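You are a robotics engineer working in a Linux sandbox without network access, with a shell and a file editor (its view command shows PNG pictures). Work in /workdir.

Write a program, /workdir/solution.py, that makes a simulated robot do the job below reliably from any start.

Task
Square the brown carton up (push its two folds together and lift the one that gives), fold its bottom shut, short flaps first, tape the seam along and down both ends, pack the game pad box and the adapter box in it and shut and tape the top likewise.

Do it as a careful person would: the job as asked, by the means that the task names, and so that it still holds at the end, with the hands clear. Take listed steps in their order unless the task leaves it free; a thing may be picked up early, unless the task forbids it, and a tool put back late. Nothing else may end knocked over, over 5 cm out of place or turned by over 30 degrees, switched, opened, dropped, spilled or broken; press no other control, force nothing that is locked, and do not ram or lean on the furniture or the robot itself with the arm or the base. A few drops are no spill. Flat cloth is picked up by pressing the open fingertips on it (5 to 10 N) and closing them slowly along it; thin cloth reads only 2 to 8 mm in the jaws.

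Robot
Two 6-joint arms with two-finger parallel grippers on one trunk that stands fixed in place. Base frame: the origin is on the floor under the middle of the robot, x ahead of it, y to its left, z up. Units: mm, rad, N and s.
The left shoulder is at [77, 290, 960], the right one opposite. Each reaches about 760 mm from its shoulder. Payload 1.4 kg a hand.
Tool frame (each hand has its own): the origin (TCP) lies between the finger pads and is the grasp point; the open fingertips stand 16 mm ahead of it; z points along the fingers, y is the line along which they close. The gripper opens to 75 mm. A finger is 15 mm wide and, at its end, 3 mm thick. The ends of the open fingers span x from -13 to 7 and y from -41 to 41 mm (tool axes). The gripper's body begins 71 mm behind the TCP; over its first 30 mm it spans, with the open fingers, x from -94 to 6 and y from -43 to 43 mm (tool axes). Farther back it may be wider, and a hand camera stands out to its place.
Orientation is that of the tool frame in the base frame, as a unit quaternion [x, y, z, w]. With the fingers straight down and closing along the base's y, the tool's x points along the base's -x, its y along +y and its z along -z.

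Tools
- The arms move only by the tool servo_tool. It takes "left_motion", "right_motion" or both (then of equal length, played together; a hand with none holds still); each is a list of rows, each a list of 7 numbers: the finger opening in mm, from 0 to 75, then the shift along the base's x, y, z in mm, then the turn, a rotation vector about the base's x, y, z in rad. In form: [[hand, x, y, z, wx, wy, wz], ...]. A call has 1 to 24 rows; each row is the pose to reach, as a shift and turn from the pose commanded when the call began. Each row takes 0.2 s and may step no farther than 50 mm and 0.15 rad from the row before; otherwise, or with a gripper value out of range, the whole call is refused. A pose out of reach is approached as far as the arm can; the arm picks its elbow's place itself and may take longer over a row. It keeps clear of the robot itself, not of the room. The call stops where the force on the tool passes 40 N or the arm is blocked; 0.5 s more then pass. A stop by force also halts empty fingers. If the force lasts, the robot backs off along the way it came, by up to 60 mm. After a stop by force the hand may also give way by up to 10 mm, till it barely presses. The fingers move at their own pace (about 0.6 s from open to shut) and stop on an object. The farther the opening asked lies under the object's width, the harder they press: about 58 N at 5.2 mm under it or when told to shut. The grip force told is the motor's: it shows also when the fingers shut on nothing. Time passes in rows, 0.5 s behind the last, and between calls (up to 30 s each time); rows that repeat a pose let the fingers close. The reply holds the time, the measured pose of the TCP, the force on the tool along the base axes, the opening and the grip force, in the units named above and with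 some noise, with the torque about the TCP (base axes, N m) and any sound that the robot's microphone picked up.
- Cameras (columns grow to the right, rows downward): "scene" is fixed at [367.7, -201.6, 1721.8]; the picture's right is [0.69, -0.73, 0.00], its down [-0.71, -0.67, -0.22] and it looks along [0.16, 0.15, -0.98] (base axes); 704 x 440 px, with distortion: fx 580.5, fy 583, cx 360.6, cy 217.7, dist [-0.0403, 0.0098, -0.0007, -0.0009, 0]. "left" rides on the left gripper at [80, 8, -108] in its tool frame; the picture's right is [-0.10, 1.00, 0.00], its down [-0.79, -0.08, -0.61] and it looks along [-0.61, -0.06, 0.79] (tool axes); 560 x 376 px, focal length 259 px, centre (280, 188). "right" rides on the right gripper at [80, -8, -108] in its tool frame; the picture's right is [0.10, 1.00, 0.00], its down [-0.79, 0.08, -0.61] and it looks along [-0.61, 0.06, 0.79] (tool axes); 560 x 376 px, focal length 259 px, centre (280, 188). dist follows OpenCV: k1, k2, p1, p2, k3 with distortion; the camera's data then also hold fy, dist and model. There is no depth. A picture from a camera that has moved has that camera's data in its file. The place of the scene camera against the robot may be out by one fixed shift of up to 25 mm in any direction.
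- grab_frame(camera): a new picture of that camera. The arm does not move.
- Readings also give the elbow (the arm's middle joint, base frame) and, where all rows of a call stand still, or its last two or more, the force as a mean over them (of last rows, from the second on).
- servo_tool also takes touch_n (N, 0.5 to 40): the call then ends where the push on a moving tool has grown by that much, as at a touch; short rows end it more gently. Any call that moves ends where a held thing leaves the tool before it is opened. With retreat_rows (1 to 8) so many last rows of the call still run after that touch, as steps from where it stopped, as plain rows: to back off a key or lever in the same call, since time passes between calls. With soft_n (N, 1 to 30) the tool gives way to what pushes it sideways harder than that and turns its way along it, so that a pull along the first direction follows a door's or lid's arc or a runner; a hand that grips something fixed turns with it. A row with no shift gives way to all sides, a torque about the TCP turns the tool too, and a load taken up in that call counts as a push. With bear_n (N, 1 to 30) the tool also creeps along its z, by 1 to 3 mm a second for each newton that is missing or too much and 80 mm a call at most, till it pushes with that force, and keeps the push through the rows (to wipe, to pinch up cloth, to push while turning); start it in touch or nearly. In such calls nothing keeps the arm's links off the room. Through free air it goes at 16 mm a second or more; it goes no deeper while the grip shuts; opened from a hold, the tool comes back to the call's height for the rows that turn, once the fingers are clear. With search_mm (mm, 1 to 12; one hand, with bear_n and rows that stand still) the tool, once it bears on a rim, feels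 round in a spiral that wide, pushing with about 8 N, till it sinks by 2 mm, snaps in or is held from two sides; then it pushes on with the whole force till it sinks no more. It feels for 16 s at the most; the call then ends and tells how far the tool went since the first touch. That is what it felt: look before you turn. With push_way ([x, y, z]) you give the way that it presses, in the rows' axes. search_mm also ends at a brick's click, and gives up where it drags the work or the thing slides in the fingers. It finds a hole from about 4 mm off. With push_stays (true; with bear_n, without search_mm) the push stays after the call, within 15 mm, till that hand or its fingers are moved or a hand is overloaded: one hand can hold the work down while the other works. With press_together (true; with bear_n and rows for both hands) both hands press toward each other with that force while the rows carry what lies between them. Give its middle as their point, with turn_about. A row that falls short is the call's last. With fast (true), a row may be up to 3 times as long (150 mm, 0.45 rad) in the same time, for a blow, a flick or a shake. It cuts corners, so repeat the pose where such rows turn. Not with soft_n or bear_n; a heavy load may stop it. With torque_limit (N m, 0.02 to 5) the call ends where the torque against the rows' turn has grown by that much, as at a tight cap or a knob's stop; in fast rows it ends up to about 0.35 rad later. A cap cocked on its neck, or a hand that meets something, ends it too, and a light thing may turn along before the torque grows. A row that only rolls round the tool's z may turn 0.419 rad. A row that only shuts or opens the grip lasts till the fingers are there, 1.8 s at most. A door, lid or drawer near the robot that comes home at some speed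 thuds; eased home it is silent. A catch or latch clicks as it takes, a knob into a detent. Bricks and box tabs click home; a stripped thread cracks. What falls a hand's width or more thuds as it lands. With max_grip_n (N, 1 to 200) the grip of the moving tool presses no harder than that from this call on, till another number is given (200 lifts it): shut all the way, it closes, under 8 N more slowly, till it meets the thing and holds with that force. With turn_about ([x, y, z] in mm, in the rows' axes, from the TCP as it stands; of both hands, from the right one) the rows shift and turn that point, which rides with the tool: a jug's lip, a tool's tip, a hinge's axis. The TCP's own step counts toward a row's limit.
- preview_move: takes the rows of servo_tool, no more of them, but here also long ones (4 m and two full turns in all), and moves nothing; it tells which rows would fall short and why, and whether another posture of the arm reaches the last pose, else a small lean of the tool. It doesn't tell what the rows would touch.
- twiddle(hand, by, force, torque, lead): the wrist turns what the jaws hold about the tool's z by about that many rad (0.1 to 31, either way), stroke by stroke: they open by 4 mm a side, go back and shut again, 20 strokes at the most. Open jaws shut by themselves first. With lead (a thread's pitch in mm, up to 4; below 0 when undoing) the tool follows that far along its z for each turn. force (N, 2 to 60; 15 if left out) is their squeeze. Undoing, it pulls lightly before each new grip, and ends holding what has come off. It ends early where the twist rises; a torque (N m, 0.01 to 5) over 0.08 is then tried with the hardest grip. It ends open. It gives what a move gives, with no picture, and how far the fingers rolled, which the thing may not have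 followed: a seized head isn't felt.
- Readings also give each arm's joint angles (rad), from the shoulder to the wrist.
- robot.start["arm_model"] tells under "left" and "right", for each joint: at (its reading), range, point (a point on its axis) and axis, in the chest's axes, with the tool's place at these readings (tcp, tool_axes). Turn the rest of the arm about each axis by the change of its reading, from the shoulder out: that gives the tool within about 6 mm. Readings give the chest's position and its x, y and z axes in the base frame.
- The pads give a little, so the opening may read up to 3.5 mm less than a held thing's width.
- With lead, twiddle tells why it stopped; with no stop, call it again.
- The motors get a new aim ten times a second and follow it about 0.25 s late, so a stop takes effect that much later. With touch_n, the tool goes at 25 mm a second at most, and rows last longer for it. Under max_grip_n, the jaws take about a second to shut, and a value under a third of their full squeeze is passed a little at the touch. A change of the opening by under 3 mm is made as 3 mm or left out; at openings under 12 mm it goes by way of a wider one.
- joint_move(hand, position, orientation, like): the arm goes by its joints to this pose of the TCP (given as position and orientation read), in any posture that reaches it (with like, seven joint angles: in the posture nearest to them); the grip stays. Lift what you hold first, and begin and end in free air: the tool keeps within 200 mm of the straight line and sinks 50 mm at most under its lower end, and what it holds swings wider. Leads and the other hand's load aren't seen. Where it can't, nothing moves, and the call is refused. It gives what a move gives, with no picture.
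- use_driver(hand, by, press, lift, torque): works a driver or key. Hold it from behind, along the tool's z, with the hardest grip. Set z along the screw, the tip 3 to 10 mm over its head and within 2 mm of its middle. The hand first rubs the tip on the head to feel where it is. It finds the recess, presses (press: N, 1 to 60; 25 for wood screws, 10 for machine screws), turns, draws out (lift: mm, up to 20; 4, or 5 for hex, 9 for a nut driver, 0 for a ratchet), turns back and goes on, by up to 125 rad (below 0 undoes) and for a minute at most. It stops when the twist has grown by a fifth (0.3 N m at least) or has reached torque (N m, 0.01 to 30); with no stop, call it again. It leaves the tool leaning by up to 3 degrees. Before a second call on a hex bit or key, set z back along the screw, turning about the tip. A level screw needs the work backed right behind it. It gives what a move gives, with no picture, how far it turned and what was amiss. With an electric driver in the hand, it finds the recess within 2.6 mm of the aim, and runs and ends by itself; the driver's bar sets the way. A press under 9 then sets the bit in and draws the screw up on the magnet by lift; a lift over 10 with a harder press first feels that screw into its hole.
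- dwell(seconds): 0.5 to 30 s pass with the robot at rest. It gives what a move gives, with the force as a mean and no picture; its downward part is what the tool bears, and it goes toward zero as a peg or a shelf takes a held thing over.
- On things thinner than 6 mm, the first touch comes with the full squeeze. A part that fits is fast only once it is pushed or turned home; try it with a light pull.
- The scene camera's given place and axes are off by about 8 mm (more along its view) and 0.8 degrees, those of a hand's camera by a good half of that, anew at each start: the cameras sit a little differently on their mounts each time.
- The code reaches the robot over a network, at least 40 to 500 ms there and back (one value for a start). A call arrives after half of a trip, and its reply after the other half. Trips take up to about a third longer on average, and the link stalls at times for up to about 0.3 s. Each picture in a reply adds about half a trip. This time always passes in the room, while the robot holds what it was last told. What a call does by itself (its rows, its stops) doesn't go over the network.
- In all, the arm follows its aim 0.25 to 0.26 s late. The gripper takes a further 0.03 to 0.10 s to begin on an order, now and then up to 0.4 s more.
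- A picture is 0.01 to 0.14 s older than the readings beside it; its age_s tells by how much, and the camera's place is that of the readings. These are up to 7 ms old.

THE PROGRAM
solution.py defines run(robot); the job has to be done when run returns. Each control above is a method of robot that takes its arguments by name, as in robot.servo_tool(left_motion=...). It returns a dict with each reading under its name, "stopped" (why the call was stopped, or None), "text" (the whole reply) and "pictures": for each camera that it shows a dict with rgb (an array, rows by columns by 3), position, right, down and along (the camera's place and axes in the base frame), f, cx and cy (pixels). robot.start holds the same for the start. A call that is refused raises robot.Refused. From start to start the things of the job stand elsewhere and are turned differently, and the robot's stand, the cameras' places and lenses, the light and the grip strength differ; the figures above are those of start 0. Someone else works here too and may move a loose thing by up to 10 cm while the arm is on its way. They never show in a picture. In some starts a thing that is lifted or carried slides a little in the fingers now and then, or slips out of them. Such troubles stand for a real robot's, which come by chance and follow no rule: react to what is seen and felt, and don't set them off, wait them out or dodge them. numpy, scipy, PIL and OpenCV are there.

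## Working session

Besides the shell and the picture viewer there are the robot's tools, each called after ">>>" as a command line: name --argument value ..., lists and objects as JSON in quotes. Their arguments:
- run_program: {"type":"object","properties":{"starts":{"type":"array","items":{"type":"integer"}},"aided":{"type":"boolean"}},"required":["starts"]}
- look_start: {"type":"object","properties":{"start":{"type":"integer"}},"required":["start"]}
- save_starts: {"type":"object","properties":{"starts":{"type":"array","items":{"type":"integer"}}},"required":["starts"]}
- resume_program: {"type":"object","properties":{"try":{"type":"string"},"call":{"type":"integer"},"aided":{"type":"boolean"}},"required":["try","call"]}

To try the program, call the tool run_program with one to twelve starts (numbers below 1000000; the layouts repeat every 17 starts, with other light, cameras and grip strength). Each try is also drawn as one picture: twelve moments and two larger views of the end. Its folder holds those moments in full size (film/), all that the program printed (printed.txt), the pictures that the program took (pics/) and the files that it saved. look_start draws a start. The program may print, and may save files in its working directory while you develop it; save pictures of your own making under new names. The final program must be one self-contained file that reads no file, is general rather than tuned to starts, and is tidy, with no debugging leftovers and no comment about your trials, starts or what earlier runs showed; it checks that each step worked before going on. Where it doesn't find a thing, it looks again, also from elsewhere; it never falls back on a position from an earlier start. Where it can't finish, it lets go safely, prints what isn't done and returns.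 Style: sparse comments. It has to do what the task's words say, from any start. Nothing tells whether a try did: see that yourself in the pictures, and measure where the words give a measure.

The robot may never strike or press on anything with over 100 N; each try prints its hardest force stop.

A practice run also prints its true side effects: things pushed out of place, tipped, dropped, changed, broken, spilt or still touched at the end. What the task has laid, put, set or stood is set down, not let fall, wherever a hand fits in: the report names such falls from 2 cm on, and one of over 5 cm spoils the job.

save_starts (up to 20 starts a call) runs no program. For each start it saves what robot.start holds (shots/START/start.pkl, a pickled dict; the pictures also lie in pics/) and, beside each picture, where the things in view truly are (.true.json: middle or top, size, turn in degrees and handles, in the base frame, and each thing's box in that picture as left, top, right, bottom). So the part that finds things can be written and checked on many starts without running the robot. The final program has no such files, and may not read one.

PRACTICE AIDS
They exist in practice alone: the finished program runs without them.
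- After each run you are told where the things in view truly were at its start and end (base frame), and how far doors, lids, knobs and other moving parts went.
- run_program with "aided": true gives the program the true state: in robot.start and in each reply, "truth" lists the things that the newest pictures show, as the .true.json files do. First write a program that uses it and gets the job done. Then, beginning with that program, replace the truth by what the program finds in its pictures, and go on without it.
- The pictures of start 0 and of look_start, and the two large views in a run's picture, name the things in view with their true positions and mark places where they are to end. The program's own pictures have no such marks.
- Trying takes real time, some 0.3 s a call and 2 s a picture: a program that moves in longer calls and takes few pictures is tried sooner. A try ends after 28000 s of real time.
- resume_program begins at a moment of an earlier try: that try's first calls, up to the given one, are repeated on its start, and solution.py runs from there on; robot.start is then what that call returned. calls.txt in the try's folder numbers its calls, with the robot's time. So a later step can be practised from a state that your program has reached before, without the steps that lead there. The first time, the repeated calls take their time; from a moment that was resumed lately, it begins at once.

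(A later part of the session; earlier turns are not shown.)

```bash
cd /workdir && cut -c1-170 runs/052_*/log.txt | grep -v "^ *TEXT.*taken" | head -75
```

```text
   s bB=90 bT=36.8 fB=90 fT=39.7 lB=89.7 lT=86.5 lW=89.6 rB=89.7 rT=86.2 rW=89.6 ncarton[456, -7, 792] y-27.0 t90
C [419.  -79.6 839.5] 63.0
a 54 r 60 f 2.6 tan 0.5 give -5 h -2
a 72 r 61 f 3.6 tan 0.3 give -5 h -2
a 85 r 59 f 5.0 tan 0.4 give -1 h -5
   k2 bB=90 bT=36.8 fB=90 fT=75.7 lB=89.7 lT=88.9 lW=89.6 rB=89.7 rT=88.8 rW=89.6 ncarton[456, -7, 792] y-27.0 t90
   far bB=90 bT=36.8 fB=90 fT=90.3 lB=89.7 lT=90 lW=89.6 rB=89.7 rT=90 rW=89.6 ncarton[456, -7, 792] y-27.0 t90
   swap bB=90 bT=36.8 fB=90 fT=51.2 lB=89.7 lT=87.4 lW=89.6 rB=89.7 rT=87 rW=89.6 ncarton[456, -7, 792] y-27.0 t90
a 48 r 66 f 1.9 tan 0.3 give -6 h -7
a 63 r 66 f 2.5 tan -0.4 give -6 h -6
a 73 r 66 f 5.0 tan -0.7 give -4 h -6
   k2 bB=90 bT=66.3 fB=90 fT=51.1 lB=89.7 lT=88.1 lW=89.6 rB=89.7 rT=88.4 rW=89.6 ncarton[456, -7, 792] y-27.0 t90
a 80 r 64 f 5.2 tan -1.0 give -1 h -8
   near bB=90 bT=89.7 fB=90 fT=51.1 lB=89.7 lT=89.7 lW=89.6 rB=89.7 rT=89.7 rW=89.6 ncarton[456, -7, 792] y-27.0 t90
C [419.  -79.6 839.5] 63.0
   slid bB=90 bT=90.3 fB=90 fT=51.1 lB=89.7 lT=90 lW=89.6 rB=89.7 rT=90 rW=89.6 ncarton[476, -23, 792] y-25.0 t90
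C [441.6 -96.9 839.5] 65.0
   down bB=90 bT=90.3 fB=90 fT=87.5 lB=89.7 lT=90 lW=89.6 rB=89.7 rT=90 rW=89.6 ncarton[476, -23, 792] y-25.0 t90
[15.7 85.7  5. ]
   hold bB=90 bT=90.3 fB=90 fT=88 lB=89.7 lT=90 lW=89.6 rB=89.7 rT=90 rW=89.6 ncarton[476, -23, 792] y-25.0 t90
[17.  87.3  3.8]
C [441.6 -96.9 839.5] 65.0
ready roller [   0.2 -189.9   59.5] al 20 roll 0 F [0.2 0.6 5.4] L [16.9 87.3  3.8] 
   ready bB=90 bT=90.3 fB=90 fT=88.3 lB=89.7 lT=90 lW=89.6 rB=89.7 rT=90 rW=89.6 ncarton[475, -23, 792] y-25.0 t90
low roller [  -1.7 -142.1  -42.6] al 15 roll -0 F [0.  0.7 3.1] L [16.9 87.3  3.8] 
   TEXT ['heard: rip']
wall roller [  -0.  -123.4  -47.2] al 15 roll -1 F [1.  5.4 4.3] L [16.9 87.4  3.8] 
   TEXT ['heard: rip, rip']
w3 roller [ 13.2 -74.5  10.2] al 14 roll -2 F [ 3.3  0.1 -0.5] L [16.8 87.6  3.4] 
   TEXT ['heard: rip']
top roller [ -1.9 -68.7   9.6] al 24 roll -0 F [-1.5  0.6 -3.4] L [16.8 87.7  3.3] 
   top bT=90.3 fT=90.3 lB=89.7 lT=90 lW=89.6 rT=90 rW=89.6 ncarton[475, -23, 792] y-25.0 t90
   left bT=90.3 fT=90.3 lB=89.7 lT=90 lW=89.6 rT=90 rW=89.6 ncarton[475, -23, 792] y-25.0 t90
   TEXT ['heard: rip, rip, rip']
   TEXT ['heard: rip']
t95 roller [-4.7 91.2 11.7] al 38 roll 0 F [ 1.5  0.5 -4.4] L [260.3  88.8  81.1] 
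pin roller [-4.9 91.5 11.7] al 38 roll 0 F [ 0.2  0.7 -2.8] L [ 15.8 -44.7  -0.5] 
   pin bT=90.3 fT=90.3 lB=89.7 lT=90 lW=89.6 rT=90 rW=89.6 ncarton[475, -23, 792] y-25.0 t90
   TEXT ['heard: rip, rip']
edge roller [ -6.3 124.2 -12.7] al 54 roll 0 F [-1.4  0.4  1.3] L [ 15.8 -44.6  -0.5] 
on roller [ -8.9 121.4 -12.9] al 54 roll 0 F [ 2.5 -1.8  4.7] L [  5.7 -20.7  -0. ] 
   TEXT ['heard: rip, snap, rip']
w55 roller [ -7.2 122.4 -54.8] al 54 roll 0 F [ 1.9 -2.6  0.3] L [  5.7 -20.7  -0. ] 
   w55 bT=90.3 fT=90.3 lT=90 lW=89.6 rT=90 rW=89.6 ncarton[475, -23, 792] y-25.0 t90
al46 roller [ -7.7 121.5 -55.5] al 47 roll 0 F [-0.3 -3.3  8.7] L [  5.6 -20.7   0. ] 
   TEXT ['heard: snap']
al40 roller [ -7.1 120.8 -55.9] al 41 roll 0 F [-0.5 -3.7  6.6] L [  5.6 -20.7   0. ] 
away roller [  0.5 161.7 -43.8] al 30 roll -1 F [-1.2 -0.7  5.2] L [ 10.9 -40.6   1.5] 
   done bT=90.3 fT=90.3 lT=90 lW=89.6 rT=90 rW=89.6 ncarton[475, -23, 792] y-25.0 t90
   ends bT=90.3 fT=90.3 lB=89.7 lT=90 lW=89.6 rT=90 rW=89.6 ncarton[475, -23, 792] y-25.0 t90
```

```bash
cd /workdir && ./lg 54 41 "locate|calibrated" | tail -32
```

```text
  #23 bW=178 [472, -162, 742] y-74.0 t0
  #24 bW=178 [472, -162, 742] y-74.0 t0
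room 300.0 432.0 -764.0 [ 768. -122.   -9.] 0.98
== lay call 50 t 82
  #25 bW=178 [472, -162, 742] y-74.0 t0
flat place [ 469.4 -160.7   15.6] 84.88 [ 425. -120.    0.] 15.0
  #26 lW=2 [472, -162, 742] y-74.0 t0
   REACH 56 left -0.26
   REACH 57 left -0.28
dragged to [ 425. -120.    0.]
  #27 lW=2 [457, -140, 742] y-92.0 t0
flat place [ 455.1 -138.5   -2.4] 32.03 [ 425. -120.    0.] 15.0
== square call 59 t 106
  #28 lW=2 [457, -140, 742] y-92.0 t0
  #29 lW=2 [457, -140, 742] y-92.0 t0
folds -1.14 0.89 [  1.5 110.9   0.4] [  -0.3 -273.4   -0.4]
  arc (15, 18) [  2.2 116.   -1.4] [  -2.2 -275.3   32.2]
  arc (90, 4) [17.8 76.  -1.5] [  -0.8 -277.7  170.6]
  arc (115, 4) [ -4.1 -19.   13.2] [  -1.7 -169.7  136.4]
  over [ -1.5  97.  166.1] [   1.9 -129.4  113.6]
  #30 lW=92.5 [451, -257, 742] y-92.0 t0
== stand call 79 t 162
stand up [ 430. -170.   45.] 15 0.11
FAILED call 79     ~~~~~~~~~~^^^^^^^^^^^^^^^^^^^^^^^^^^^^^^^
  File "solution.py", line 774, in travel
    self.arms.travel(self.blocks(), grip, **goals)
    ~~~~~~~~~~~~~~~~^^^^^^^^^^^^^^^^^^^^^^^^^^^^^^
  File "solution.py", line 418, in travel
    raise Failed(f"no free way for the {waiting[0]} hand")
<run_path>.Failed: no free way for the right hand

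  #31 lW=92.5 [451, -257, 742] y-92.0 t0
```

```bash
cd /workdir && cut -c1-190 runs/048_*/log.txt | sed -e 's/bB=[^n]*ncarton/ /' | head -30; grep -v TEXT runs/051_*/log.txt | cut -c1-200 | head -42
```

```text
   s  [329, -157, 871] y-43.0 t90
C [384.6 -97.4 918. ] 47.0
grip [ 55.8  92.8 -17.   -4.1  -5.1  -0.3] [-66.  -82.2 -20.6   3.2   4.7   0.6] 
   grip  [328, -158, 871] y-41.0 t90
th0 [ 51.1  93.  -16.4  -2.9  -3.7   0.6] [-69.2 -81.  -26.    2.8   4.5   2. ] 
   th0  [338, -132, 907] y-42.0 t83
th30 [ 53.1  93.9 -17.4  -3.6  -3.1   0.3] [-67.3 -75.4 -22.4   2.4   3.7   1. ] 
   th30  [349, -126, 968] y-43.0 t107
th60 [ 46.2  95.9 -19.5  -1.7  -1.5   0.4] [-63.5 -74.3 -22.7   0.2   2.7   0.6] 
   th60  [372, -121, 998] y-48.0 t127
th90 [ 45.9  96.7 -28.1  -2.2  -3.9   1.1] [-61.7 -80.6 -23.6   0.2   3.2  -1.2] 
   th90  [399, -117, 1000] y-70.0 t136
th120 [ 44.3  97.1 -27.9  -1.6  -3.7   0.4] [-60.9 -84.6 -20.2   0.7   3.8  -1.9] 
   th120  [431, -119, 973] y-103.0 t129
th150 [ 44.4  98.8 -30.1  -1.8  -4.8   0.6] [-59.8 -87.6 -20.3   1.5   5.1  -1.1] 
   th150  [446, -126, 923] y-132.0 t111
th180 [ 46.5 101.8 -31.6  -2.6  -6.1   1.2] [-59.8 -87.1 -19.8   1.8   5.   -1.2] 
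   th180  [454, -127, 835] y-142.0 t91
th180 [ 45.7 102.  -32.9  -2.8  -6.1   1.4] [-60.1 -87.1 -22.1   2.3   5.4  -0.5] 
   th180  [454, -127, 813] y-142.0 t90
   free  [452, -125, 792] y-138.0 t90
   box bB=90.2 fB=90.2 lB=90 lW=87.7 rB=90 rW=87.7 ncarton[452, -125, 792] y-138.0 t90 epadbox[450, 125, 760] y-90.0 t0
C [397.5 -64.4 839.5] -48.00000000000001
grip t=387.9 l [423.8 125.7 776.5] err [-0.2  0.7  0.5] [0 0 0] F [-1.8  0.9  0.6] w 56.6 
in t=400.4 l [424.6 -89.5 822.3] err [-3.9  3.5 -2.7] [1 1 0] F [-0.1  0.5 -0.6] w 56.6 
   in bB=90.2 fB=90.2 lB=90 lW=87.7 rB=90 rW=87.7 ncarton[452, -129, 792] y-138.0 t90 epadbox[439, -78, 805] y-48.0 t9
down t=403.4 l [428.2 -93.  785. ] err [-0.5  0.2  4.5] [0 0 0] F [-0.8  0.4  1.9] w 56.2 
   down bB=90.2 fB=90.2 lB=90 lW=87.7 rB=89.9 rW=87.7 ncarton[453, -130, 792] y-139.0 t90 epadbox[444, -80, 772] y-47.0 t9
   out bB=90.1 fB=90.2 lB=89.9 lW=87.7 rB=89.9 rW=87.7 ncarton[456, -134, 792] y-140.0 t90 epadbox[447, -82, 767] y-47.0 t0
   box bB=90.1 fB=90.2 lB=89.9 lW=87.7 rB=89.9 rW=87.7 ncarton[456, -134, 792] y-140.0 t90 pterbox[450, 220, 765] y-90.0 t0
C [403.6 -71.6 839.5] -50.0
grip t=419.3 l [426.8 220.  786.9] err [-1.2  0.   0.9] [0 0 0] F [-0.4 -0.  -0.1] w 55.5 
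in t=431.6 l [388.  -52.7 829.4] err [-0.7 -5.2  4.4] [-1  0  0] F [ 0.4 -0.9  1.9] w 54.7 
   in bB=90.1 bT=-2.2 fB=90.2 lB=89.9 lW=87.7 rB=89.9 rW=87.7 ncarton[455, -133, 792] y-141.0 t90 pterbox[401, -46, 810] y-50.0 t6
down t=434.2 l [385.9 -48.8 793.5] err [-2.9 -1.1  3.1] [0 1 0] F [-0.7 -0.5  0.9] w 54.7 
   down bB=90.1 fB=90.1 lB=89.8 lW=87.7 rB=89.8 rW=87.7 ncarton[451, -130, 792] y-141.0 t90 pterbox[399, -41, 774] y-51.0 t4
   out bB=90.1 fB=90.1 lB=89.8 lW=87.7 rB=89.8 rW=87.7 ncarton[448, -127, 792] y-141.0 t90 pterbox[395, -39, 771] y-50.0 t3
   packed bB=90.1 lB=89.8 lW=87.7 rB=89.8 rW=87.7 ncarton[448, -127, 792] y-141.0 t90
C [396.7 -63.7 839.5] -51.0
yaw t=456.9 r [335.3 -81.9 899.6] err [ 1.8  3.1 -1.9] [ 0  0 -1] F [3.1 3.5 0.1] w 2.7 
   yaw bB=90.1 fB=90.1 lB=89.8 lW=87.7 rB=89.8 rW=87.7 ncarton[499, -88, 792] y-92.0 t90
   free bB=90.1 fB=90.1 lB=89.8 lW=87.7 rB=89.8 rW=87.7 ncarton[498, -88, 792] y-92.0 t90 epadbox[469, -61, 767] y-1.0 t0 pterbox[398, -70, 771] y-1.0 t3
   a10 bB=90.1 fB=90.1 lB=89.8 lT=5 lW=87.7 rB=89.8 rT=7.9 rW=87.7 ncarton[498, -88, 792] y-92.0 t90
   a60 bB=90.1 fB=90 lB=89.8 lT=44.8 lW=87.7 rB=89.8 rT=51.3 rW=87.7 ncarton[498, -88, 792] y-92.0 t90
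   a115 bB=90 fB=90 lB=89.7 lT=96.4 lW=87.7 rB=89.8 rT=111.9 rW=87.7 ncarton[498, -88, 792] y-92.0 t90
   a152 bB=90 fB=90 lB=89.7 lT=98.5 lW=87.7 rB=89.7 rT=151.7 rW=87.7 ncarton[499, -88, 792] y-92.0 t90
   back bB=90 fB=90 lB=89.7 lT=96.3 lW=87.7 rB=89.7 rT=82.2 rW=87.7 ncarton[498, -88, 792] y-92.0 t90 epadbox[469, -61, 767] y-1.0 t0 pterbox[398, -70, 771] y-1.0 t3
   pinch bB=90 fB=90 lB=89.7 lT=96.1 lW=87.7 rB=89.7 rT=82.2 rW=87.7 ncarton[498, -88, 792] y-92.0 t90
tw15 t=494.6 r [ 483.9 -145.6  898.3] err [-2.8  2.8  5. ] [ 1  1 -1] F [1.  2.5 3.3] w 2.7 
   tw15 bB=90 fB=90 fT=14.8 lB=89.7 lT=96 lW=87.7 rB=89.7 rT=82.2 rW=87.7 ncarton[498, -88, 792] y-92.0 t90
tw30 t=496.9 r [ 470.7 -145.2  892.9] err [2.5 4.2 6.2] [ 1  0 -1] F [0.2 2.5 3.4] w 2.7 
   tw30 bB=90 fB=90 fT=29.5 lB=89.7 lT=95.9 lW=87.7 rB=89.7 rT=82.2 rW=87.7 ncarton[498, -88, 792] y-92.0 t90
tw42 t=498.7 r [ 460.2 -144.6  886.3] err [4.2 5.4 8.1] [ 1 -1 -1] F [0.8 2.6 1.8] w 2.7 
   tw42 bB=90 fB=90 fT=41.6 lB=89.7 lT=96 lW=87.7 rB=89.7 rT=83.9 rW=87.7 ncarton[497, -87, 792] y-91.0 t90
tw52 t=500.6 r [ 452.7 -145.2  879. ] err [4.6 5.1 9.2] [ 1 -1  0] F [1.3 1.5 1.2] w 2.7 
   tw52 bB=90 fB=90 fT=51.5 lB=89.7 lT=95.9 lW=87.7 rB=89.7 rT=85.5 rW=87.7 ncarton[496, -88, 792] y-91.0 t90
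   tucked bB=90 fB=90 fT=23.8 lB=89.7 lT=95.6 lW=87.7 rB=89.7 rT=82.2 rW=87.7 ncarton[497, -87, 792] y-91.0 t90
   let bB=90 fB=90 fT=23.5 lB=89.7 lT=88.1 lW=87.7 rB=89.7 rT=82.2 rW=87.7 ncarton[497, -87, 792] y-91.0 t90
   turned bB=90 fB=90 fT=23.5 lB=89.7 lT=88.1 lW=87.7 rB=89.7 rT=82.2 rW=87.7 ncarton[458, -6, 792] y-29.0 t90 epadbox[420, -20, 767] y62.0 t0 pterbox[396, -88, 771] y62.0 t3
a 6 r 59 f 4.1 tan -0.3 give -2 h -2
a 14 r 59 f 5.4 tan -0.6 give -2 h -2
a 18 r 59 f 7.2 tan -1.5 give -2 h -2
   k2 bB=90 bT=13.7 fB=90 fT=24 lT=85.8 lW=88.9 rB=89.7 rT=82.9 rW=88.9 ncarton[458, -4, 792] y-28.0 t90
```

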